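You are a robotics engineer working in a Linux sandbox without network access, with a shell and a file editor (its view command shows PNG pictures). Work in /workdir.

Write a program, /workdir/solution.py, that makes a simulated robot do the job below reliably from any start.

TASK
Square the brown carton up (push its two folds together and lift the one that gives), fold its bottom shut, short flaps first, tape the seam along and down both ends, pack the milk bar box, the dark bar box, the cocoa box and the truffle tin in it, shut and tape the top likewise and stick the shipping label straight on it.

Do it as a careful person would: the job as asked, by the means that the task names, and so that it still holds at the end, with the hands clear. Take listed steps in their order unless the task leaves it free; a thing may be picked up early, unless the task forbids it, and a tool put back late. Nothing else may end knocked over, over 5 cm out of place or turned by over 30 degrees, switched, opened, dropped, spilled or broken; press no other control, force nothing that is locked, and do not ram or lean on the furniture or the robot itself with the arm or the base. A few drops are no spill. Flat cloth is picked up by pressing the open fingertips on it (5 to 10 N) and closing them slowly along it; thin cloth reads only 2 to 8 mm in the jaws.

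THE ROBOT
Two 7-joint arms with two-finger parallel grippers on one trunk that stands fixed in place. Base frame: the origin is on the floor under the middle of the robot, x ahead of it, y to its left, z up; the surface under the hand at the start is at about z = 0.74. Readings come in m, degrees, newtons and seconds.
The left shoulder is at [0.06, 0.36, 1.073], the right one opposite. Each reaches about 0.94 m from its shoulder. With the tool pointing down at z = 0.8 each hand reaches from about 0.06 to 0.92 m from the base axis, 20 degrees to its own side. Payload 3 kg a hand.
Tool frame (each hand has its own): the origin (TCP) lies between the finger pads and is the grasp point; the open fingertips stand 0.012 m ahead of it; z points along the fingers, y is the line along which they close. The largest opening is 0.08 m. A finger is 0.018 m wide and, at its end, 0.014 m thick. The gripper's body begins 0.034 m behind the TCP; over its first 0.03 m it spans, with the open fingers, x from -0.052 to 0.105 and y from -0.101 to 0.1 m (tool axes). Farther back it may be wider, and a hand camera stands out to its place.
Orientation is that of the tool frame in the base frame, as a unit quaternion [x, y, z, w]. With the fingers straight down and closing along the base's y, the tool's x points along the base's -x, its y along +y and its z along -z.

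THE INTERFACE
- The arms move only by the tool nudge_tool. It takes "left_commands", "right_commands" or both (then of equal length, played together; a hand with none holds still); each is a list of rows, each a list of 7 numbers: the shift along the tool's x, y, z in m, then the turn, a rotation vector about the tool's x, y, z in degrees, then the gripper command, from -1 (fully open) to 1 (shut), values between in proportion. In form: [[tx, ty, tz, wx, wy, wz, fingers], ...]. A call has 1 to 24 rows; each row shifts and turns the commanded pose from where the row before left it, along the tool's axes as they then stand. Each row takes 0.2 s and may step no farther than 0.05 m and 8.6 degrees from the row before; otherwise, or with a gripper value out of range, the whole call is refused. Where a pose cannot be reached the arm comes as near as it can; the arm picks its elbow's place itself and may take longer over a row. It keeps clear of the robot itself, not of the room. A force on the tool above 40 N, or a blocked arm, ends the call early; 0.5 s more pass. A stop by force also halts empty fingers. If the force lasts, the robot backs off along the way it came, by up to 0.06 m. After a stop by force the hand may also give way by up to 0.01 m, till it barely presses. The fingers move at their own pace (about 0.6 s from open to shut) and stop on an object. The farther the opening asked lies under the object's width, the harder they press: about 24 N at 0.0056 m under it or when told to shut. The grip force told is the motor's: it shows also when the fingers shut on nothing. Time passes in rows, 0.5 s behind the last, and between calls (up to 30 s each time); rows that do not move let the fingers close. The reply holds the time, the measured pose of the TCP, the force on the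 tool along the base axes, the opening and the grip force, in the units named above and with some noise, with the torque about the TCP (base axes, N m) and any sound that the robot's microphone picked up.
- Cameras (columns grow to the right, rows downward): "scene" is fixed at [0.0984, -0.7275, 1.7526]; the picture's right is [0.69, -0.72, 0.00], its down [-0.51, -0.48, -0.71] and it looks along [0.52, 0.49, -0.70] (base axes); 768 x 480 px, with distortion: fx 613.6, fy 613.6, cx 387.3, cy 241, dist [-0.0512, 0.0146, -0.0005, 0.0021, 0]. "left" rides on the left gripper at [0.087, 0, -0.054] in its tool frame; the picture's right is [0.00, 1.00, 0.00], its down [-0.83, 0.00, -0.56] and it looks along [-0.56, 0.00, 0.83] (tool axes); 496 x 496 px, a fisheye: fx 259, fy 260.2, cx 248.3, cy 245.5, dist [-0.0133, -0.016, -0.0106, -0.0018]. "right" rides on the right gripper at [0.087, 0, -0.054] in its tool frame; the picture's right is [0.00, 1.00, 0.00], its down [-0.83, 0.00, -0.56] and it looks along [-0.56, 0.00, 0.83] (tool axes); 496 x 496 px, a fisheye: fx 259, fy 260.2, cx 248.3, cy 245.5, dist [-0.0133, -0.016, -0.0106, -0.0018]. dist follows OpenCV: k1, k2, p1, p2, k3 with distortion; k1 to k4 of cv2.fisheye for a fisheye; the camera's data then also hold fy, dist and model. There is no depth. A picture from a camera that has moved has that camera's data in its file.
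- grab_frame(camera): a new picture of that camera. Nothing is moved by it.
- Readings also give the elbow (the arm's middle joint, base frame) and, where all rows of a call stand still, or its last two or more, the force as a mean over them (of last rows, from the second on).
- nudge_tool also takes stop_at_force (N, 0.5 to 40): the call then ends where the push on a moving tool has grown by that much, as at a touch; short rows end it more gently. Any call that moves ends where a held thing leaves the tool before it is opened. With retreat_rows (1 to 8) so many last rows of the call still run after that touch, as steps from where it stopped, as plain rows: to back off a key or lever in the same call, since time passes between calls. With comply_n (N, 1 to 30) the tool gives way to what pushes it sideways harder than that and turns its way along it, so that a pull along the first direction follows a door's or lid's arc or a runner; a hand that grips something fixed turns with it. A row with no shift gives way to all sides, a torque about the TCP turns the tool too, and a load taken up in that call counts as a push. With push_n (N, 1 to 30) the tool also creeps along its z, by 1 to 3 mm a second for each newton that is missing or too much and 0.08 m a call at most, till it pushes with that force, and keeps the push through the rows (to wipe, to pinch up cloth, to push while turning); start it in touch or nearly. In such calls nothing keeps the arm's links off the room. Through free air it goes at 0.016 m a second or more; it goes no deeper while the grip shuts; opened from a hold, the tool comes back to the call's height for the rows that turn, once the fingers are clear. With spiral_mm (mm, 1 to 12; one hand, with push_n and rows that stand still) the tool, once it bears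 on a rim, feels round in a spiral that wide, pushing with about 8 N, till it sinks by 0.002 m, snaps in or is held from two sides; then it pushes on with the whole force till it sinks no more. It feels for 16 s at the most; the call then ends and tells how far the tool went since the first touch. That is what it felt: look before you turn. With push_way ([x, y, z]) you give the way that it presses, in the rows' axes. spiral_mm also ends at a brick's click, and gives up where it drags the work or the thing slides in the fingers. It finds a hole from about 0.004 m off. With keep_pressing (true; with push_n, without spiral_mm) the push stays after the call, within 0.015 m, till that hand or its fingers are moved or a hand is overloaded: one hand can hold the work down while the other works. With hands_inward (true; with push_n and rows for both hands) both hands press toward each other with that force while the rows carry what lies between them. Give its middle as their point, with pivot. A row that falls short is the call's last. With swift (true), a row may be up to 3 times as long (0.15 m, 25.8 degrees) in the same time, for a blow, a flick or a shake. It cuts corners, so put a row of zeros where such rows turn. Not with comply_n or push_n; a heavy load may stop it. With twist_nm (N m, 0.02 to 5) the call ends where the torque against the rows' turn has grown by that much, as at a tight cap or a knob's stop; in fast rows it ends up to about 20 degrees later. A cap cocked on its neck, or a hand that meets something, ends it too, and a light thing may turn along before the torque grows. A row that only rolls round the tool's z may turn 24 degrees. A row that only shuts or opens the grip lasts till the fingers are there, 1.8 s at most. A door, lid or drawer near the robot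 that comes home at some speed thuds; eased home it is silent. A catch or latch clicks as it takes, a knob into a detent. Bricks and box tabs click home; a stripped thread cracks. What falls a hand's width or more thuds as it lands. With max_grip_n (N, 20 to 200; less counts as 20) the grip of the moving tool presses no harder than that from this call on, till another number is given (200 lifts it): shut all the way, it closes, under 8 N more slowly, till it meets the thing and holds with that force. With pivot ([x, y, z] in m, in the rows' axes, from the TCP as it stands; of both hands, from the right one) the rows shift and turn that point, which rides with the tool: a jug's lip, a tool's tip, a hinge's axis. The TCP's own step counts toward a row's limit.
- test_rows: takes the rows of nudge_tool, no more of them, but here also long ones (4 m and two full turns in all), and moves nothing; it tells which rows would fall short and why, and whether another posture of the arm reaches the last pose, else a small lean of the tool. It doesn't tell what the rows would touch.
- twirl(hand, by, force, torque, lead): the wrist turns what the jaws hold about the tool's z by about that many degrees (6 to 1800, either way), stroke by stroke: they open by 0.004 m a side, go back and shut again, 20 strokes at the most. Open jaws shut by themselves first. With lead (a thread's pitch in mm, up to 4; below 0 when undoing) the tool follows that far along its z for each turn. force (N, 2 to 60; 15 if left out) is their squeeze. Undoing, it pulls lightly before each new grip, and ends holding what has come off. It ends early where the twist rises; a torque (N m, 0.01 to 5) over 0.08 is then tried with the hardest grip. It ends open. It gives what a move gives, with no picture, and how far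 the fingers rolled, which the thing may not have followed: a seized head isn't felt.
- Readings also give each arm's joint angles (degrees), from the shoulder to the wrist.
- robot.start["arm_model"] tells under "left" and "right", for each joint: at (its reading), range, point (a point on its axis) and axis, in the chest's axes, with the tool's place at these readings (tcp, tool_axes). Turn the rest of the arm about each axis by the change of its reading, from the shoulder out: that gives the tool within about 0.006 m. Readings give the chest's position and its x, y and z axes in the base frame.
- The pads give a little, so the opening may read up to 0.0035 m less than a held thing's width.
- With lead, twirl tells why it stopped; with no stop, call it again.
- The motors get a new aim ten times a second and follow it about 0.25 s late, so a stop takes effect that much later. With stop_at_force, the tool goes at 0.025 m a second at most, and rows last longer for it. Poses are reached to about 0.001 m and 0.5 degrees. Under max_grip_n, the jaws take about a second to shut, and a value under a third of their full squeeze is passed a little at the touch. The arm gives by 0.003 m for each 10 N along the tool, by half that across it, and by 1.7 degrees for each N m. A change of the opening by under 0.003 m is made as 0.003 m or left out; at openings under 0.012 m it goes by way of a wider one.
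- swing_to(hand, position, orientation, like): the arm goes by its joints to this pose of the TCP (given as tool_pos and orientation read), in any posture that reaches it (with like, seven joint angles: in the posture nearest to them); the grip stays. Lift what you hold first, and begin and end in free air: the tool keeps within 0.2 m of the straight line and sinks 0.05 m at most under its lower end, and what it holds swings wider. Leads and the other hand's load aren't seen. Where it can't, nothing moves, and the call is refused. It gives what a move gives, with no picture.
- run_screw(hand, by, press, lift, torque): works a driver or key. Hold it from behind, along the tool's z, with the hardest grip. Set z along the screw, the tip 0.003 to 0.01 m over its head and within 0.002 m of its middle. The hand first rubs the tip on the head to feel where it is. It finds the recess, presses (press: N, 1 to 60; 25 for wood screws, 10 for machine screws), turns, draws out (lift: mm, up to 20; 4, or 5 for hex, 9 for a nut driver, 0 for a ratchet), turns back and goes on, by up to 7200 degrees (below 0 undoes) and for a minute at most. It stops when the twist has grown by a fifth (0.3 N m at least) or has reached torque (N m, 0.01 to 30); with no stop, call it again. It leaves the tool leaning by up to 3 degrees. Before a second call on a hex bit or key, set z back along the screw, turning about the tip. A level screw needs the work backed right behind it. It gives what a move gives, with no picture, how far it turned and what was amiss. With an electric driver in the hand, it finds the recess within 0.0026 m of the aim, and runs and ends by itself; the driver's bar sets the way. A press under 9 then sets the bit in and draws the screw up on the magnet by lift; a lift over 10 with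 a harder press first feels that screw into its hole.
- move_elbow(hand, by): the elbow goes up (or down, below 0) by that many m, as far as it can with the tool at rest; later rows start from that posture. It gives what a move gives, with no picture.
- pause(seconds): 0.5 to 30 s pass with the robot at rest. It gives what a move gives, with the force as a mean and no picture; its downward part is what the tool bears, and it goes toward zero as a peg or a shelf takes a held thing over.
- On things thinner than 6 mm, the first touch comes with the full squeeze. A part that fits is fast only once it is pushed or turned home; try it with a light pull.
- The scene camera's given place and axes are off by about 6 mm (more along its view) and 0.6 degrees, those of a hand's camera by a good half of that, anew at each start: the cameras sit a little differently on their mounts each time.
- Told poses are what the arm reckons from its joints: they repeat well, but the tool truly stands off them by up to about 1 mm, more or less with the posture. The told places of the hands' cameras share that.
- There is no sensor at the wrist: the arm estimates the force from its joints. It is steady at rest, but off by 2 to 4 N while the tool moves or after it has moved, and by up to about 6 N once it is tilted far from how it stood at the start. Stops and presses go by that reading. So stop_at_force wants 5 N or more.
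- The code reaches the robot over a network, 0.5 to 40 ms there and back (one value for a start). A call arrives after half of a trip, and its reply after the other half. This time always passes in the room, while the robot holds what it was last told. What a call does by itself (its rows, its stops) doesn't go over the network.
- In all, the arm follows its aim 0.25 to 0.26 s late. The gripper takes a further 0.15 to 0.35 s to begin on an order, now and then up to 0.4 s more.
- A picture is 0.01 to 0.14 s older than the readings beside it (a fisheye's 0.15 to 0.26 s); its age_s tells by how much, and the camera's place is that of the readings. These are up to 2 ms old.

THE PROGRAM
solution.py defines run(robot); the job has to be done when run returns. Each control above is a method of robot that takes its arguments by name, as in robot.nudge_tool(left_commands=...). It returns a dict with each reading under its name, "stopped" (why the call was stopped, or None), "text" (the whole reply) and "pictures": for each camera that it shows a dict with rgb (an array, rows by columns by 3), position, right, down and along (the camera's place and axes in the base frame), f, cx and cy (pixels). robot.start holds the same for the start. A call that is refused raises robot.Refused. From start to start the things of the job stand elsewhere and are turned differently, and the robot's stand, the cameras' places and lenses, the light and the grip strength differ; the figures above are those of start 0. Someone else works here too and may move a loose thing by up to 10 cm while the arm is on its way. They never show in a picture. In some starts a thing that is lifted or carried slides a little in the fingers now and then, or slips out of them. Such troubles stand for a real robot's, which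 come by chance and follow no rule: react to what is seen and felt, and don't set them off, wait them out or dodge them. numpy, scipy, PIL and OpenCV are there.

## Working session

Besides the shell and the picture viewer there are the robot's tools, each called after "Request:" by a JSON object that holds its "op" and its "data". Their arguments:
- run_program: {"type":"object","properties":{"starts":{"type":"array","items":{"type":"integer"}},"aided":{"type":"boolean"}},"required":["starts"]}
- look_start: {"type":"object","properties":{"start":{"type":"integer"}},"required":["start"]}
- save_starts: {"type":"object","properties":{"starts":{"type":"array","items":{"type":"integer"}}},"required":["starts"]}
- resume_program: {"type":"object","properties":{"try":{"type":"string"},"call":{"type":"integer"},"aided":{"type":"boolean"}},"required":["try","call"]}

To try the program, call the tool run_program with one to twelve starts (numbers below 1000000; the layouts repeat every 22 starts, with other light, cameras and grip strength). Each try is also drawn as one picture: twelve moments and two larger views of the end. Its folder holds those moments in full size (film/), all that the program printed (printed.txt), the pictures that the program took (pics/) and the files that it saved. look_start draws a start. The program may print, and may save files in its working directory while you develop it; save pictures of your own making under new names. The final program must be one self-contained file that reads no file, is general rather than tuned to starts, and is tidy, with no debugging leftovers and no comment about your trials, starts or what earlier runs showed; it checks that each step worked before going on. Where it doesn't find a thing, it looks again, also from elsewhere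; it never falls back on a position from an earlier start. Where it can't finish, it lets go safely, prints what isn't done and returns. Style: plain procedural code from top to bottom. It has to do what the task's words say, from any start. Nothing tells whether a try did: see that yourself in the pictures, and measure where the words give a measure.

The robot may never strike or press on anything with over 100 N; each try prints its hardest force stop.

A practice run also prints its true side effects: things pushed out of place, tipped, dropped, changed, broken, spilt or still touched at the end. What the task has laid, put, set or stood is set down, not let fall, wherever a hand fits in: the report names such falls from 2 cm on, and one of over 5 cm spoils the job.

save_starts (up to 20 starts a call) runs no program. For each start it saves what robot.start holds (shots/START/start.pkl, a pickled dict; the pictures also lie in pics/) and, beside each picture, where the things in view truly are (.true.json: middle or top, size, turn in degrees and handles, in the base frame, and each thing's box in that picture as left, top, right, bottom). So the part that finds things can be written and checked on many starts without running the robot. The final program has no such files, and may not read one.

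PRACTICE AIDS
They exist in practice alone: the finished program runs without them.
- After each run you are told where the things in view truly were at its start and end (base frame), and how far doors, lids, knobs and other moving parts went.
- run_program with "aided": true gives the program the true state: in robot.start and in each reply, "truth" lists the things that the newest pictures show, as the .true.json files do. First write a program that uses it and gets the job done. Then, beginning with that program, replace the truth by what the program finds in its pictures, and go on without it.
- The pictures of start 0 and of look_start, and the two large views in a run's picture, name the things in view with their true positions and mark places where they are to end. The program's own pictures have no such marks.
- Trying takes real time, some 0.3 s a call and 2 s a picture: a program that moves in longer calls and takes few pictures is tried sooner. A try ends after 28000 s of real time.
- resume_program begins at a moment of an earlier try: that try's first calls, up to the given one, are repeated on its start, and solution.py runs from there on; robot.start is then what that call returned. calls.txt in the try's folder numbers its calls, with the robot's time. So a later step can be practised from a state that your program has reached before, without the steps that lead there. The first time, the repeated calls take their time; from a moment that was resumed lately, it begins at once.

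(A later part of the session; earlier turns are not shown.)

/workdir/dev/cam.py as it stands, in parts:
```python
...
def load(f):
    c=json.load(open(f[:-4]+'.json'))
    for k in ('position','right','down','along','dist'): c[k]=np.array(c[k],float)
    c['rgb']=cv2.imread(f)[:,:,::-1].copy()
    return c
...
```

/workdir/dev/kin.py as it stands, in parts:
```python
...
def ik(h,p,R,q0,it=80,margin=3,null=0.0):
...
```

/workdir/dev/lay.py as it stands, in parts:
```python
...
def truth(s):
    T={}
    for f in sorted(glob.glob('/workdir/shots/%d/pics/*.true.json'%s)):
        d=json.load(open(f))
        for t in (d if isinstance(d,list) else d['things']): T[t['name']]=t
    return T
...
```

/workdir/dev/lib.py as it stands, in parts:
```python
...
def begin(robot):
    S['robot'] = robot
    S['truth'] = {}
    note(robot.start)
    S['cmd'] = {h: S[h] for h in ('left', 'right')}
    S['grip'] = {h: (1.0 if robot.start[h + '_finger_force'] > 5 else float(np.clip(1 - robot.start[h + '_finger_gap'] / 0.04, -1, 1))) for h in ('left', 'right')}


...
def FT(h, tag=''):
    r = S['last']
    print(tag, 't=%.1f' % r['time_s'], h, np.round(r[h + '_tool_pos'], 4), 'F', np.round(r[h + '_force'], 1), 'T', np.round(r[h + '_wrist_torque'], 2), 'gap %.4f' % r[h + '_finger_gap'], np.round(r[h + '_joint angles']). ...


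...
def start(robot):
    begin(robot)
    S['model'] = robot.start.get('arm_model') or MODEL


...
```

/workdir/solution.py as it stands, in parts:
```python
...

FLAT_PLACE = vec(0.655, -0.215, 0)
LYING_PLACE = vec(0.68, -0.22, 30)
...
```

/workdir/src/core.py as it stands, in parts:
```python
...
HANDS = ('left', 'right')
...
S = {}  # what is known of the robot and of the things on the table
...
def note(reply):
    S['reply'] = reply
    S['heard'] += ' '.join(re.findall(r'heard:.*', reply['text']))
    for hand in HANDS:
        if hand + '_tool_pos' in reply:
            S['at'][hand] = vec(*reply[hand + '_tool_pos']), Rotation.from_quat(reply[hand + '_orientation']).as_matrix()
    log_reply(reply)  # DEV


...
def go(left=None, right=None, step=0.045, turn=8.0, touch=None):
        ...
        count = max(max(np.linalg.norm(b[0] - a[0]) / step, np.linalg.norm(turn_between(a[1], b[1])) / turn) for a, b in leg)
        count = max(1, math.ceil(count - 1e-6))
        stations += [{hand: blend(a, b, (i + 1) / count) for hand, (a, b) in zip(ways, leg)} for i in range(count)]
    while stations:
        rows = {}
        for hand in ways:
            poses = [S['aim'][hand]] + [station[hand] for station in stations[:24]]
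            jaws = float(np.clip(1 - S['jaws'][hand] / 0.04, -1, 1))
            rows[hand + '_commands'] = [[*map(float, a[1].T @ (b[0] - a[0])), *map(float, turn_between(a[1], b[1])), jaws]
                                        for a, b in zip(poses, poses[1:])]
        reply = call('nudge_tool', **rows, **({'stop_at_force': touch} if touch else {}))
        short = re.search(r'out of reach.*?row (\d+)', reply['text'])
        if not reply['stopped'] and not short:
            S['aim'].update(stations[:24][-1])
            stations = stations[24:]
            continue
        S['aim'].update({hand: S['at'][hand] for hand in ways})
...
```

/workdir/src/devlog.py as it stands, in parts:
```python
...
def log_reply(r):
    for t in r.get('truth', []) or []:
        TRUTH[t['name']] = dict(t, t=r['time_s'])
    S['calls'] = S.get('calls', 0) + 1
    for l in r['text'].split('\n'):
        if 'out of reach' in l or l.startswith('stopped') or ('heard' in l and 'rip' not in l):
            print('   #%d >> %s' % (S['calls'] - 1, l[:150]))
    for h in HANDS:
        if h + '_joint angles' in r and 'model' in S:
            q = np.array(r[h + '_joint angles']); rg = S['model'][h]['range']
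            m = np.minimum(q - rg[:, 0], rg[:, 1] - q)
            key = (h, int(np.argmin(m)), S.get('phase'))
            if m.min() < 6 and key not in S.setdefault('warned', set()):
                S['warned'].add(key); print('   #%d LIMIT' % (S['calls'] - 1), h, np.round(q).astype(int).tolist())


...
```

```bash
    """The hand's pose with the roller pressed on the seam, run from the far top edge, the nose down by slope."""
    radius = 0.012 - press
    far, near = np.clip(run / CORNER, 0, 1) * 90, np.clip((run - CORNER - SEAM) / CORNER, 0, 1) * 90
    along = np.clip(run - CORNER, 0, SEAM)
    down = max(-run, run - 2 * CORNER - SEAM, 0)
    roller = vec(SEAM / 2 - along + radius * cos(far + near), 0, 0.0528 - down + radius * sin(far + near))
    R = rot(Y, slope) @ rot(X, 90)
    return on(on(box_frame(), (roller - R @ vec(0.1415, -0.0505, 0), R)), GUN_GRASP)


def roll_on(start, end, slope, press, most, more):
    """Roll over a stretch, and again with more press until the tape is heard to run; returns that press."""
    S['heard'] = ''
    go_one('right', roller_pose(start, slope, press), roller_pose(end, slope, press), step=0.004)
    while 'rip' not in S['heard']:
        press += more
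        if press > most:
            raise Trouble('the tape does not stick')
        go_one('right', roller_pose(start, slope, press), roller_pose(end, slope, press), step=0.003)
    log('  roll %.3f press %.4f' % (end, press), dev('right', box_frame()[1]), 'snap' in S['heard'])  # DEV
    return press


def tape_seam():
    """The left hand holds the flaps shut while the right runs the gun up the far wall, along the seam and down."""
    frame = box_frame()

    def end_hold(height):
        return on(frame, (vec(-0.08, 0, height) + rot(Y, -25) @ vec(0, 0, 0.0158), rot(Y, -25) @ axes(-Z, Y)))

    def side_hold(height, out=0.055):
        R = rot(X, -35) @ axes(-Z, X)
        return on(frame, (vec(-0.03, out, height + 0.005) - 0.012 * R[:, 2], R))

    take_gun()
    ready = roller_pose(-0.055, 78, -0.025)
    aside = shifted(ready, frame[1] @ vec(-0.03, -0.2, 0.04))
    go_one('right', at_height(S['aim']['right'], TABLE + 0.27))
    travel('right', aside, like=GUN_POSTURE)
    S['jaws']['left'] = 0.06
    travel('left', end_hold(0.15))
    go_one('left', end_hold(0.11))
    go_one('left', end_hold(0.052), step=0.008)
    S['jaws']['left'] = 0.03
    go_one('left', end_hold(0.052), end_hold(0.047), step=0.001)
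    log('hold', dev('left'))  # DEV
    go_one('right', shifted(ready, frame[1] @ vec(0, -0.1, 0)), ready, step=0.03)
    picture('right'); picture('scene'); log(tflaps(), TRUTH.get('red tape gun'), on(S['at']['right'], (-GUN_GRASP[1].T @ GUN_GRASP[0], np.eye(3)))[0])  # DEV
    press = 0.006
    for middle in (-0.0525, -0.0315, -0.0105):
        press = roll_on(middle - 0.005, middle + 0.005, 78, press, 0.03, 0.003)
    go_one('right', *[roller_pose(run, 78, -0.001) for run in span(-0.004, CORNER + 0.002, 0.003)], step=0.004)
    press = 0.001
    marks = CORNER + np.linspace(0, SEAM, 12)
    for i, (start, end) in enumerate(zip(marks, marks[1:])):
        press = roll_on(start + 0.005, end - 0.005, 70, press, 0.012, 0.0015)
        if i == 3:
            go_one('left', end_hold(0.075), step=0.01)
            S['jaws']['left'] = 0.06
            go_one('left', shifted(end_hold(0.08), 0.1 * frame[1][:, 1]), side_hold(0.08, 0.09), side_hold(0.06))
            go_one('left', side_hold(0.049), step=0.004)
            log('side hold', dev('left'))  # DEV
    edge = CORNER + SEAM
    go_one('right', *[roller_pose(edge - 0.004, slope, -0.002) for slope in span(70, 6, 4)])
    go_one('right', *[roller_pose(run, 6, -0.002) for run in span(edge, edge + CORNER + 0.003, 0.003)])
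    press = 0.002
    for middle in edge + CORNER + vec(0.0105, 0.0315, 0.0525):
        press = roll_on(middle - 0.005, middle + 0.005, 6, press, 0.02, 0.002)
    picture('left'); picture('right')  # DEV
    end = edge + CORNER + 0.058
    S['heard'] = ''
    for slope in span(30, 58, 4):
        go_one('right', roller_pose(end, slope, 0.003), turn=4)
        if 'snap' in S['heard']:
            break
    log('cut', slope, S['heard'])  # DEV
    away = roller_pose(end, slope, -0.02)
    go_one('right', away, shifted(away, 0.08 * Z), step=0.02)
    go_one('left', side_hold(0.07), step=0.01)
    rise('left')
    travel('left', watch_pose('left', frame[0]))
    go_one('right', shifted(roller_pose(edge, 70, -0.06), frame[1] @ vec(0.05, -0.2, 0)))
    lay_gun(S['gun'])
    look_at_box(flaps=vec(90, 90, 90, 90))


# ---------------------------------------------------------------- turning the carton over

def turn_over():
    """Clamp the long walls between both hands' fingertips and roll the carton onto its taped bottom."""
    start = S['box']['place']

    def clamp(angle, press=0.004, lift=0.02, tilt=None):
        place = start + (TURNED_PLACE - start) * angle / 180
        height = 0.1136 * sin(angle) + max(0.126 * cos(angle), -0.053 * cos(angle)) + lift
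        frame = on(upright(place, TABLE + height), (np.zeros(3), rot(Y, angle)))
        tilt = np.interp(angle, [20, 160], [10, -10]) if tilt is None else tilt
        pair = []
        for side in (1, -1):
            z, x = -side * cos(tilt) * Y - sin(tilt) * Z, side * sin(tilt) * Y - cos(tilt) * Z
            edge = 0.009 * np.sign(tilt)
            tip = vec(0, side * (0.0785 - press), edge - 0.008) + edge * x
            pair.append(on(frame, (tip - 0.012 * z, axes(z, np.cross(z, x)))))
        return pair

    wide = clamp(0, -0.03, 0)
    S['jaws'].update(left=0.08, right=0.08)
    for hand, pose, like in zip(HANDS, wide, ((18, 60, 13, 66, 61, 68, -119), (-9, 22, 2, 128, 89, 61, -147))):
        travel(hand, shifted(backed(pose, 0.02), 0.2 * Z), like=like)
    go_both(wide)
    go_both(clamp(0, lift=0), step=0.004)
    log('clamp', dev('left'), dev('right'))  # DEV
    go_both(clamp(0), step=0.005)
    go_both(*[clamp(angle) for angle in span(0, 180, 4.5)])
    go_both(*[clamp(180, tilt=tilt) for tilt in span(-10, -25, 2)])
    go_both(clamp(180, lift=0.001, tilt=-25), step=0.004)
    go_both(clamp(180, -0.02, 0.001, -25), step=0.005)
    go_both([backed(S['aim'][hand], 0.04) for hand in HANDS])
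    S['ceiling'] = 0.19
    look_at_box(place=TURNED_PLACE, floored=True, flaps=vec(0, 0, 0, 0))


def open_top():
    """Bring the carton to where the left hand can fill it and bend its top flaps outward."""
    def pair(angle):
        poses = []
        for side, lean in ((-X, np.interp(angle, [0, 40], [0, 15])), (X, 0)):
            tip = hinge(side) + 0.055 * (cos(angle) * Z + sin(angle) * side) + 0.002 * (sin(angle) * Z - cos(angle) * side)
            z = -cos(lean) * Z - sin(lean) * side
            poses.append(on(box_frame(), (tip - 0.009 * side - 0.012 * z, axes(z, np.cross(z, side)))))
        return poses

    pinch_long_flaps()
    slide_by_flaps(PACK_PLACE, S['box']['a'])
    splay_long_flaps(vec(62, 80))
    look_at_box()
    approach(pair(-10), 0.05)
    go_both(pair(-10), step=0.02)
    go_both(*[pair(angle) for angle in span(-10, 90, 6)])
    go_both(*[pair(angle) for angle in span(90, 30, 10)])
    look_at_box(flaps=np.r_[-44, -44, S['box']['flaps'][2:]])


# ---------------------------------------------------------------- the goods

GOODS = ('milk bar box', 'dark bar box', 'cocoa box', 'truffle tin')
# How each is packed: the grasp's pitch and place on it, then its place, droop and roll in the carton.
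PACKING = {'milk bar box': (29, -0.021, 0.034, vec(0.061, -0.016, 0.0072), 13, 18),
           'dark bar box': (29, -0.021, 0.034, vec(-0.061, -0.016, 0.0072), 13, -18),
           'cocoa box': (34, -0.031, 0.034, vec(0, -0.011, 0.0036), 24, 0),
           'truffle tin': (20, 0.0, 0.031, vec(0, -0.007, 0.0396), 0, 0)}


def half_size(name):
    return vec(0.0285, 0.0285, 0.0185) if 'tin' in name else vec(0.045, 0.026, 0.018)


def block(low, high, pitch=0.012):
    """Points all over the faces of a block."""
    grid = np.stack(np.meshgrid(*[span(a, b, pitch) for a, b in zip(low, high)]), -1).reshape(-1, 3)
    return grid[((grid == low) | (grid == high)).any(1)]


def hand_points(opening):
    parts = [block((-0.02, -0.101, -0.1), (0.02, 0.101, -0.034), 0.02), block((-0.052, -0.016, -0.078), (-0.028, 0.016, -0.042)),
             block((0.069, -0.013, -0.082), (0.105, 0.013, -0.048)), block((-0.045, -0.045, -0.2), (0.045, 0.045, -0.107), 0.03)]
    for z in span(-0.034, 0.012, 0.008):
        out = opening / 2 + np.interp(z, [-0.02, -0.006, 0.012], [0.026, 0.017, 0.014])
        parts.append([(x, side * y, z) for x in (-0.01, 0.01) for y in (opening / 2, out) for side in (1, -1)])
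    return np.vstack(parts)


def clearance(points, solids):
    """The least distance of the points from the solids, each a frame with half sizes."""
    least = 1.0
    for (p, R), half in solids:
        over = np.abs((points - p) @ R) - half
        least = min(least, (np.linalg.norm(np.maximum(over, 0), axis=1) + np.minimum(over.max(1), 0)).min())
    return least


def solids_near(name, goods, carton):
    """What the hand has to keep clear of at a good: the other goods, the feeder and the open carton."""
    solids = [(upright(place, TABLE + 0.018), half_size(other)) for other, place in goods.items() if other != name]
    label = upright(S['label'])
    solids += [(shifted(label, label[1] @ vec(0.026, 0, 0.0375)), vec(0.06, 0.06, 0.0375)),
               (shifted(label, 0.07 * Z), vec(0.06, 0.04, 0.008))]
    if carton is not None:
        frame = upright(carton)
        solids += [(shifted(frame, 0.053 * Z), vec(0.114, 0.079, 0.053)),
                   (shifted(frame, 0.138 * Z), vec(0.112, 0.116, 0.034)), (shifted(frame, 0.13 * Z), vec(0.168, 0.076, 0.03))]
    return solids


def grasp_on(pitch, along, height, roll=0, yaw=0):
    return on((np.zeros(3), rot(Z, yaw)), (vec(along, 0, height), rot(X, roll) @ rot(Y, -pitch) @ np.diag([1.0, -1, -1])))


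def grasp_yaws(name):
    return range(0, 360, 20 if 'tin' in name else 180)


def packing_grasps(name):
    return [grasp_on(*PACKING[name][:3], yaw=yaw) for yaw in grasp_yaws(name)]


def moving_grasps(name):
    return [grasp_on(pitch, along, height, roll, yaw) for height, roll in ((0.027, 0), (0.034, 0), (0.034, 9), (0.034, -9))
            for pitch in (0, 25) for along in ((0,) if 'tin' in name else (0, -0.02, 0.02)) for yaw in grasp_yaws(name)]


def grasp_room(name, pose, solids):
    points = hand_points(2 * half_size(name)[1] + 0.016) @ pose[1].T + pose[0]
    return clearance(np.vstack([points, points + 0.04 * Z, points + 0.09 * Z]), solids)


def best_grasp(name, place, grasps, solids):
    """The first grasp with ample room, else the one with the most, that the left arm reaches; or None."""
    poses = [on(upright(place), grasp) for grasp in grasps]
    rooms = [min(grasp_room(name, pose, solids), 0.012) for pose in poses]
    for i in sorted(range(len(grasps)), key=lambda i: -rooms[i]):
        if rooms[i] > 0.003 and all(posture('left', shifted(poses[i], up * Z)) is not None for up in (0, 0.22)):
            return grasps[i]
    return None


def outline(name, place):
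    half = half_size(name)
    frame = upright(place)
    return block((-half[0], -half[1], 0.017), (half[0], half[1], 0.019)) @ frame[1].T + frame[0]


def lies_well(name, goods, carton):
    """Is this good out of the way of the work on the carton, and can it be taken for packing?"""
    return (outline(name, goods[name])[:, 1].min() > 0.0
            and best_grasp(name, goods[name], packing_grasps(name), solids_near(name, goods, carton)) is not None)


def free_place(name, grasp, present):
    """The nearest place where this good, held by this grasp, can be set down and lies well."""
    goods, (near, left) = S['goods'], S['edges']
    solids = solids_near(name, goods, present)
    flat = [] if present is not None else [(on(upright(S['flat']), (vec(0, -0.075, 0.018), np.eye(3))), vec(0.127, 0.185, 0.02))]
    others = [other for other in goods if other != name and lies_well(other, goods, PACK_PLACE)]
    places = [vec(x, y, goods[name][2] + yaw) for x in span(near + 0.04, 0.86, 0.025) for y in span(0.06, left - 0.04, 0.025)
              for yaw in range(-150, 181, 30)]
    for place in sorted(places, key=lambda p: np.linalg.norm(p[:2] - goods[name][:2]) + 4e-4 * abs(p[2] - goods[name][2])):
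        rim, pose, after = outline(name, place), on(upright(place), grasp), {**goods, name: place}
        if (rim[:, 0].min() > near + 0.01 and rim[:, 1].max() < left - 0.01 and clearance(rim, solids + flat) > 0.02
                and grasp_room(name, pose, solids) > 0.005 and lies_well(name, after, PACK_PLACE)
                and best_grasp(name, place, [grasp], solids) is not None
                and all(lies_well(other, after, PACK_PLACE) for other in others)):
            return place
    return None


def take_good(name, grasp):
    """Take a good off the table; False if it is not where it was, or is not caught."""
    width = 2 * half_size(name)[1]
    pose = on(upright(S['goods'][name]), grasp)
    S['jaws']['left'] = width + 0.016
    travel('left', at_height(pose, TABLE + S['ceiling'] + 0.06))
    go_one('left', shifted(pose, 0.04 * Z), step=0.03)
    seen = find_good([picture('left')], name, S['goods'][name])
    moved, S['goods'][name] = np.abs(seen - S['goods'][name]), seen
    if moved[:2].max() < 0.006 and moved[2] < 6:
        pose = on(upright(seen), grasp)
        if go_one('left', shifted(pose, 0.03 * Z), pose, touch=8):
            set_jaws(left=0)
            if abs(reading('left', 'finger_gap') - width) < 0.004:
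                return True
            set_jaws(left=width + 0.016)
    rise('left')
    return False


def move_good(name, present=None):
    """Set a good down where it lies well; False if there is no way to do so now."""
    grasp = best_grasp(name, S['goods'][name], moving_grasps(name), solids_near(name, S['goods'], present))
    place = None if grasp is None else free_place(name, grasp, present)
    log('move', name, S['goods'][name], '->', place)  # DEV
    if place is None:
        return False
    if take_good(name, grasp):
        pose = on(upright(place), grasp)
        rise('left')
        travel('left', at_height(pose, S['aim']['left'][0][2]))
        go_one('left', shifted(pose, 0.012 * Z), step=0.03)
        go_one('left', shifted(pose, -0.001 * Z), touch=8)
        set_jaws(left=2 * half_size(name)[1] + 0.014)
        S['goods'][name] = place
        rise('left')
    look_at_goods()
    return True


def goods_view():
    travel('left', camera_pose(vec(0.71, 0.12, TABLE), 0, 22, 0.4))
    return picture('left')


def look_at_goods():
    views = [goods_view()]
    S['goods'] = {name: find_good(views, name, place) for name, place in S['goods'].items()}


def make_room():
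    """Move the goods that lie where the carton is worked on, or too near to be taken beside it."""
    for _ in range(10):
        astray = [name for name in GOODS if not lies_well(name, S['goods'], PACK_PLACE)]
        if not any(move_good(name) for name in astray):
            break
    log('astray', astray)  # DEV


def pack(name):
    pitch, along, height, spot, droop, roll = PACKING[name]
    for _ in range(5):
        look_at_goods()
        grasp = best_grasp(name, S['goods'][name], packing_grasps(name), solids_near(name, S['goods'], S['box']['place']))
        if grasp is None:
            if not move_good(name, S['box']['place']):
                break
        elif take_good(name, grasp):
            R = rot(Z, -90) @ rot(Y, droop) @ rot(X, roll)
            lowest = half_size(name)[0] * sin(droop) + half_size(name)[1] * abs(sin(roll)) * cos(droop)
            pose = on(on(box_frame(), (spot + (lowest - 0.053) * Z, R)), grasp_on(pitch, along, height))
            inward = box_frame()[1] @ vec(-spot[0], 0, 0)
            rise('left')
            above = at_height(shifted(pose, 0.4 * inward), S['aim']['left'][0][2])
            travel('left', above)
            entry = shifted(pose, 0.1 * inward + 0.04 * Z)
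            go_one('left', entry, shifted(pose, 0.01 * Z), step=0.02)
            ok = go_one('left', shifted(pose, -0.001 * Z), touch=6)
            picture('left'); log('placed', name, ok, dev('left'), TRUTH[name]['centre'], TRUTH[name]['tilt'], tflaps())  # DEV
            set_jaws(left=2 * half_size(name)[1] + 0.01)
            go_one('left', entry, above, step=0.03)
            del S['goods'][name]
            picture('left'); log('   ', TRUTH[name]['centre'], TRUTH[name]['tilt'])  # DEV
            look_at_box()
            return
    raise Trouble('the %s could not be packed' % name)


# ---------------------------------------------------------------- the job

def survey():
    views = {hand: [] for hand in HANDS}
    for hand, side in zip(HANDS, (1, -1)):
        go_one(hand, at_height(S['aim'][hand], max(1.05, S['aim'][hand][0][2])))
    for hand, side, target in (('right', -1, vec(0.76, -0.42, TABLE)), ('left', 1, vec(0.74, 0.1, TABLE))):
        for bearing, tilt in ((50, 30), (-55, 45), (0, 48), (0, 15)):
            travel(hand, camera_pose(target, side * bearing, tilt, 0.42))
            views[hand].append(picture(hand))
    calibrate(views)
    S['edges'] = find_edges(views['left'][-1])
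    S['flat'] = find_flat(views['right'])
    S['gun'] = S['gun_home'] = find_gun(views['right'])
    S['label'] = find_label(views['left'])
    S['goods'] = {name: find_good(views['left'], name) for name in GOODS}


def square_up():
    open_flat(place_flat(), 0.0165)
    place, a = find_lying(watch(vec(*LYING_PLACE[:2], TABLE + 0.05) - 0.05 * Y), (LYING_PLACE, 41))
    log('lying', place, a)  # DEV
    stand_up(place, a)
    look_at_box()
    set_square()
    look_at_box()


def bring_back():
    pinch_long_flaps()
    slide_by_flaps(SHUT_PLACE, S['box']['a'], -S['box']['flaps'][2:])
    release_flaps()
    look_at_box()


STEPS = [survey, make_room, square_up, fold_short_flaps, fold_long_flaps, tape_seam, turn_over, open_top,
         *[(lambda name=name: pack(name)) for name in GOODS], bring_back, fold_short_flaps, fold_long_flaps, tape_seam]


def run(robot):
    S.update(robot=robot, at={}, heard='', ceiling=0.08, chest=vec(*robot.start['chest position']), jaws=dict(left=0.08, right=0.08))
    S['model'] = {hand: {key: np.array(value) for key, value in (robot.start.get('arm_model') or MODEL)[hand].items()} for hand in HANDS}
    note(robot.start)
    S['aim'] = dict(S['at'])
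    dev_run(STEPS)
E
cat > src/devrun.py <<'E'


def dev_run(steps):
    import pickle, traceback
    first = 0
    if RESUME:
        first, state = pickle.loads(RESUME)
        S.update(state['S']); TRUTH.update(state['T'])
    for i, step in enumerate(steps):
        if i < first or i >= LAST:
            continue
        S['phase'] = i
        keep = {k: v for k, v in S.items() if k not in ('robot', 'reply', 'at', 'model', 'warned')}
        pickle.dump((i, {'S': keep, 'T': TRUTH}), open('state%02d.pkl' % i, 'wb'))
        log('=== step', i, step.__name__, 't=%.0f' % S['reply']['time_s'])
        try:
            step()
        except Trouble:
            print(traceback.format_exc()[-700:])
            picture('scene'); picture('left'); picture('right'); log(tflaps(), reading('left', 'joint angles'), reading('right', 'joint angles'))
            return
    keep = {k: v for k, v in S.items() if k not in ('robot', 'reply', 'at', 'model', 'warned')}
    pickle.dump((min(LAST, len(steps)), {'S': keep, 'T': TRUTH}), open('state%02d.pkl' % min(LAST, len(steps)), 'wb'))
E
cat > src/mk.py <<'E'
"""mk.py truth|vision [last] [run step] [extra.py] : build solution.py"""
import sys,glob,pickle
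a=sys.argv[1:]
extra=[x for x in a if x.endswith('.py')]; a=[x for x in a if not x.endswith('.py')]
last=int(a[1]) if len(a)>1 else 99
res=b''
if len(a)>3:
    f=glob.glob('/workdir/runs/%s*/**/state%02d.pkl'%(a[2],int(a[3])),recursive=True)[0]; res=open(f,'rb').read()
    print('resume',f.split('/')[3],'call',pickle.loads(res)[1]['S']['calls']-1)
m=pickle.load(open('/workdir/shots/11/start.pkl','rb'))['arm_model']
src=lambda n:open('/workdir/src/'+n).read()
s=src('core.py')+src('devlog.py')+src('truthfind.py' if a[0]=='truth' else 'vision.py')+src('job.py')+src('devrun.py')+''.join(src(x) for x in extra)+'\nLAST = %d\nRESUME = %r\nMODEL = %r\n'%(last,res,m)
open('/workdir/solution.py','w').write(s)
compile(s,'s','exec')
E
python3 src/mk.py truth 5
```

```text
(no output)
```

Request:
{"op": "run_program", "data": {"starts": [3], "aided": true}}

```text
start 3: the program crashed; ended at 4 s after 4 calls; force stops 0; side effects: none; picture: runs/045_start3/film.png
truly, at the start (base frame, m): brown carton middle [0.738, -0.21, 0.742], turned -83.0 degrees; milk bar box middle [0.61, 0.017, 0.758], turned 29.0 degrees; brown carton inside top [0.694, -0.216, 0.818], turned -83.0 degrees; dark bar box middle [0.746, -0.005, 0.758], turned 20.0 degrees; cocoa box middle [0.723, 0.105, 0.758], turned -116.0 degrees; truffle tin middle [0.61, 0.19, 0.758], turned 12.0 degrees; shipping label middle [0.869, 0.136, 0.815], turned -94.0 degrees; brown carton left bottom flap middle [0.649, -0.186, 0.748], turned to 0.0 degrees (shut 90.0, open 0.0); brown carton front bottom flap middle [0.65, -0.222, 0.742], turned to 0.0 degrees (shut 90.0, open 0.0); brown carton left wall middle [0.734, -0.176, 0.748], turned to 2.0 degrees (shut 90.0, open 0.0); brown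 carton back bottom flap middle [0.669, -0.37, 0.751], turned to 0.0 degrees (shut 90.0, open 0.0); brown carton back wall middle [0.757, -0.359, 0.751], turned to 178.0 degrees (shut 90.0, open 0.0); brown carton right bottom flap middle [0.677, -0.405, 0.744], turned to -0.0 degrees (shut 90.0, open 0.0); brown carton left top flap middle [0.818, -0.165, 0.748], turned to 0.0 degrees (shut 90.0, open 0.0); brown carton right wall middle [0.762, -0.394, 0.744], turned to 2.0 degrees (shut 90.0, open 0.0); brown carton front top flap middle [0.826, -0.199, 0.742], turned to 0.0 degrees (shut 90.0, open 0.0)
truly, at the end (base frame, m): brown carton middle [0.738, -0.21, 0.742], turned -83.0 degrees; milk bar box middle [0.61, 0.017, 0.758], turned 29.0 degrees; brown carton inside top [0.694, -0.216, 0.818], turned -83.0 degrees; dark bar box middle [0.746, -0.005, 0.758], turned 20.0 degrees; cocoa box middle [0.723, 0.105, 0.758], turned -116.0 degrees; truffle tin middle [0.61, 0.19, 0.758], turned 12.0 degrees; shipping label middle [0.869, 0.136, 0.815], turned -94.0 degrees; brown carton back bottom flap middle [0.669, -0.37, 0.751], turned to 0.0 degrees (shut 90.0, open 0.0); brown carton back wall middle [0.757, -0.359, 0.751], turned to 178.0 degrees (shut 90.0, open 0.0); brown carton right bottom flap middle [0.677, -0.405, 0.744], turned to -0.0 degrees (shut 90.0, open 0.0); brown carton right wall middle [0.762, -0.394, 0.744], turned to 2.0 degrees (shut 90.0, open 0.0); brown carton front bottom flap middle [0.65, -0.222, 0.742], turned to 0.0 degrees (shut 90.0, open 0.0); brown carton left bottom flap middle [0.649, -0.186, 0.748], turned to 0.0 degrees (shut 90.0, open 0.0); brown carton left wall middle [0.734, -0.176, 0.748], turned to 2.0 degrees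 (shut 90.0, open 0.0); brown carton back top flap middle [0.845, -0.348, 0.751], turned to 0.0 degrees (shut 90.0, open 0.0); brown carton front top flap middle [0.826, -0.199, 0.742], turned to 0.0 degrees (shut 90.0, open 0.0)
truly, parts that move: brown carton left bottom flap turns from 90 (shut) to 0 (open) degrees: 0 at the start, 0 to 0 on the way, 0 at the end; brown carton front bottom flap turns from 90 (shut) to 0 (open) degrees: 0 at the start, 0 to 0 on the way, 0 at the end; brown carton left wall turns from 90 (shut) to 0 (open) degrees: 2 at the start, 2 to 2 on the way, 2 at the end; brown carton back bottom flap turns from 90 (shut) to 0 (open) degrees: 0 at the start, 0 to 0 on the way, 0 at the end; brown carton back wall turns from 90 (shut) to 0 (open) degrees: 178 at the start, 178 to 178 on the way, 178 at the end; brown carton right bottom flap turns from 90 (shut) to 0 (open) degrees: -0 at the start, -0 to -0 on the way, -0 at the end; brown carton left top flap turns from 90 (shut) to 0 (open) degrees: 0 at the start, 0 to 0 on the way, 0 at the end; brown carton right wall turns from 90 (shut) to 0 (open) degrees: 2 at the start, 2 to 2 on the way, 2 at the end
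#0 === step 0 survey t=0
Traceback (most recent call last):
  File "solution.py", line 986, in run
    dev_run(STEPS)
    ~~~~~~~^^^^^^^
  File "solution.py", line 1003, in dev_run
    step()
    ~~~~^^
  File "solution.py", line 951, in survey
    views[hand].append(picture(hand))
                       ~~~~~~~^^^^^^
  File "solution.py", line 259, in picture
    return call('grab_frame', camera=hand)['pictures'][hand]
           ~~~~^^^^^^^^^^^^^^^^^^^^^^^^^^^
  File "solution.py", line 133, in call
    note(reply)
    ~~~~^^^^^^^
  File "solution.py", line 143, in note
    log_reply(reply)  # DEV
    ~~~~~~~~~^^^^^^^
  File "solution.py", line 229, in log_reply
    TRUTH[t['name']] = dict(t, t=r['time_s'])
                                 ~^^^^^^^^^^
KeyError: 'time_s'
```

```bash
cd /workdir; python3 - <<'E'
s=open('src/core.py').read()
s=s.replace("""    S['reply'] = reply
    S['heard'] += ' '.join(re.findall(r'heard:.*', reply['text']))
    for hand in HANDS:
        if hand + '_tool_pos' in reply:
            S['at']""","""    S['heard'] += ' '.join(re.findall(r'heard:.*', reply['text']))
    if 'left_tool_pos' in reply:
        S['reply'] = reply
        for hand in HANDS:
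            S['at']""")
open('src/core.py','w').write(s)
s=open('src/devlog.py').read()
s=s.replace("dict(t, t=r['time_s'])","dict(t, t=S['reply']['time_s'])")
open('src/devlog.py','w').write(s)
E
cat > src/dry.py <<'E'
"""kinematic dry run of solution.py"""
import sys,pickle,os,numpy as np,runpy,time
sys.path.insert(0,'/workdir/dev')
import kin,lay
from scipy.spatial.transform import Rotation as Rot
os.makedirs('/tmp/dry',exist_ok=True); os.chdir('/tmp/dry')
G={}; exec(compile(open('/workdir/solution.py').read(),'solution.py','exec'),G)
s=int(sys.argv[1]); st=pickle.load(open('/workdir/shots/%d/start.pkl'%s,'rb')); T=lay.truth(s)
T.setdefault('red tape gun',dict(name='red tape gun',centre=[0.78,-0.6,0.769],yaw=0))
T.setdefault('brown carton',dict(name='brown carton',centre=[0.72,-0.2,0.769],yaw=-90))
class R:
    class Refused(Exception): pass
    def __init__(s):
        s.q={h:np.array(st[h+'_joint angles']) for h in('left','right')}; s.p={h:(np.array(st[h+'_tool_pos']),Rot.from_quat(st[h+'_orientation']).as_matrix()) for h in s.q}
        s.g={h:0.08 for h in s.q}; s.t=0; s.start=dict(s.rep(),**{k:st[k] for k in('arm_model','chest position')},truth=list(T.values())); s.n=0
    def rep(s,text='heard: rip snap'):
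        r=dict(stopped=None,text='heard: rip',time_s=s.t)
        for h in s.q: r.update({h+'_tool_pos':s.p[h][0].tolist(),h+'_orientation':Rot.from_matrix(s.p[h][1]).as_quat().tolist(),h+'_force':[0,0,0],h+'_wrist_torque':[0,0,0],h+'_finger_gap':s.g[h],h+'_finger_force':0,h+'_joint angles':s.q[h].tolist()})
        return r
    def nudge_tool(s,**k):
        for h in s.q:
            for r in k.get(h+'_commands',[]):
                assert np.linalg.norm(r[:3])<=0.05 and np.linalg.norm(r[3:6])<=8.6
                p,Q=s.p[h]; s.p[h]=(p+Q@r[:3],Q@Rot.from_rotvec(np.radians(r[3:6])).as_matrix()); s.t+=0.2
                q,e=kin.ik(h,*s.p[h],s.q[h],it=30,margin=1); 
                if e>0.002: 
                    f=sys._getframe(1); n=[]
                    while f and len(n)<6: n.append('%s:%d'%(f.f_code.co_name,f.f_lineno)); f=f.f_back
                    n=[x for x in n if x.split(':')[0] not in('call','go','go_one','go_both')][:2]
                    if (h,n)!=getattr(s,'lastw',0): print('   !! short',h,'%.3f'%e,n,np.round(s.p[h][0],3),np.round(q).astype(int).tolist())
                    s.lastw=(h,n)
                s.q[h]=q; g=(1-r[6])*0.04
                if g==0:
                    names=[];f=sys._getframe(1)
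                    while f: names.append(f.f_code.co_name); loc=f.f_locals if f.f_code.co_name=='take_good' else None; g=loc['width'] if loc else g; f=f.f_back
                    g=g or (0.022 if 'take_gun' in names else 0.0032)
                s.g[h]=g
        return s.rep()
    def swing_to(s,hand,position,orientation,like): s.q[hand]=np.array(like); return s.rep()
    def pause(s,seconds): return s.rep()
    def grab_frame(s,camera): return dict(stopped=None,text='',pictures={camera:None})
flats=[0]
def ff(v):
    flats[0]+=1; t=T['brown carton']
    return np.array([*t['centre'][:2],t['yaw']+90]) if flats[0]<3 else G['FLAT_PLACE']
G.update(find_flat=ff,find_lying=lambda v,g:g,find_box=lambda v,g:g)
fg=G['find_good']; G['find_good']=lambda v,n,g=None: fg(v,n) if g is None else g
G['find_edges']=lambda v:EDG.get(s,(0.54,0.36))
EDG={8:(0.53,0.27),14:(0.53,0.33),2:(0.575,0.42)}
t=time.time(); G['run'](R()); print('cpu',time.time()-t)
E
python3 src/mk.py truth; python3 src/dry.py 3 2>&1 | grep -v "roll 0\|roll -0" | cut -c1-220
```

```text
#0 === step 0 survey t=0
#18 === step 1 make_room t=15
#18 move milk bar box [ 0.61   0.017 29.   ] -> [ 0.603  0.06  29.   ]
#33 move dark bar box [ 0.746 -0.005 20.   ] -> [ 0.743  0.225 20.   ]
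#46 move cocoa box [   0.723    0.105 -116.   ] -> [   0.72     0.107 -206.   ]
#62 astray []
#62 === step 2 square_up t=63
#67 flat [ 0.738 -0.21   7.   ]
#76 flat [ 0.655 -0.215  0.   ]
#92 lying [ 0.68 -0.22 30.  ] 41
e "solution.py", line 1003, in dev_run
    step()
    ~~~~^^
  File "solution.py", line 966, in square_up
    set_square()
    ~~~~~~~~~~^^
  File "solution.py", line 492, in set_square
    pinch_long_flaps()
    ~~~~~~~~~~~~~~~~^^
  File "solution.py", line 461, in pinch_long_flaps
    approach([backed(pose, 0.05) for pose in pair], 0.04)
    ~~~~~~~~^^^^^^^^^^^^^^^^^^^^^^^^^^^^^^^^^^^^^^^^^^^^^
  File "solution.py", line 359, in approach
    travel(hand, at_height(pose, max(top, pose[0][2])))
    ~~~~~~^^^^^^^^^^^^^^^^^^^^^^^^^^^^^^^^^^^^^^^^^^^^^
  File "solution.py", line 204, in travel
    raise Trouble('the %s arm cannot reach a pose' % hand)
Trouble: the right arm cannot reach a pose

#107  [30.745  7.689 12.745 98.074 -1.576 66.435 -1.213] [-12.363 -20.963   8.796 128.82    9.961  66.943 -52.516]
cpu 1.0119984149932861
```

```bash
cd /workdir; ls; ls src dev runs | head -120
```

```text
dev
pics
runs
shots
solution.py
src
start0
tools_show.py
dev:
cam.py
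e1.py
e10.py
e11.py
e12.py
e13.py
e14.py
e15.py
e16.py
e17.py
e18.py
e19.py
e2.py
e20.py
e21.py
e22.py
e23.py
e24.py
e25.py
e26.py
e27.py
e28.py
e29.py
e3.py
e30.py
e31.py
e32.py
e33.py
e34.py
e35.py
e36.py
e4.py
e5.py
e6.py
e7.py
e8.py
e9.py
k1.py
k2.py
k3.py
k4.py
k5.py
k6.py
k7.py
k8.py
k9.py
kin.py
lay.py
lib.py
lib0.py
lib1.py
mont.py
sv.py

runs:
002_start0
003_start11
004_start6
005_start11
006_start8
007_start8
008_start8
009_start8
010_start8
011_start8
012_start11
013_start11
014_start11
015_start11
016_start11
017_start11
018_start11
019_start11
020_start11
021_start11
022_start11
023_start11
024_start11
025_start11
026_start11
027_start11
028_start11
029_start11
030_start11
031_start11
032_start11
033_start11
034_start11
035_start11
036_start11
037_start11
038_start11
039_start11
040_start11
041_start11
042_start11
043_start11
044_start11
045_start3

src:
core.py
devlog.py
devrun.py
dry.py
job.py
mk.py
truthfind.py
```

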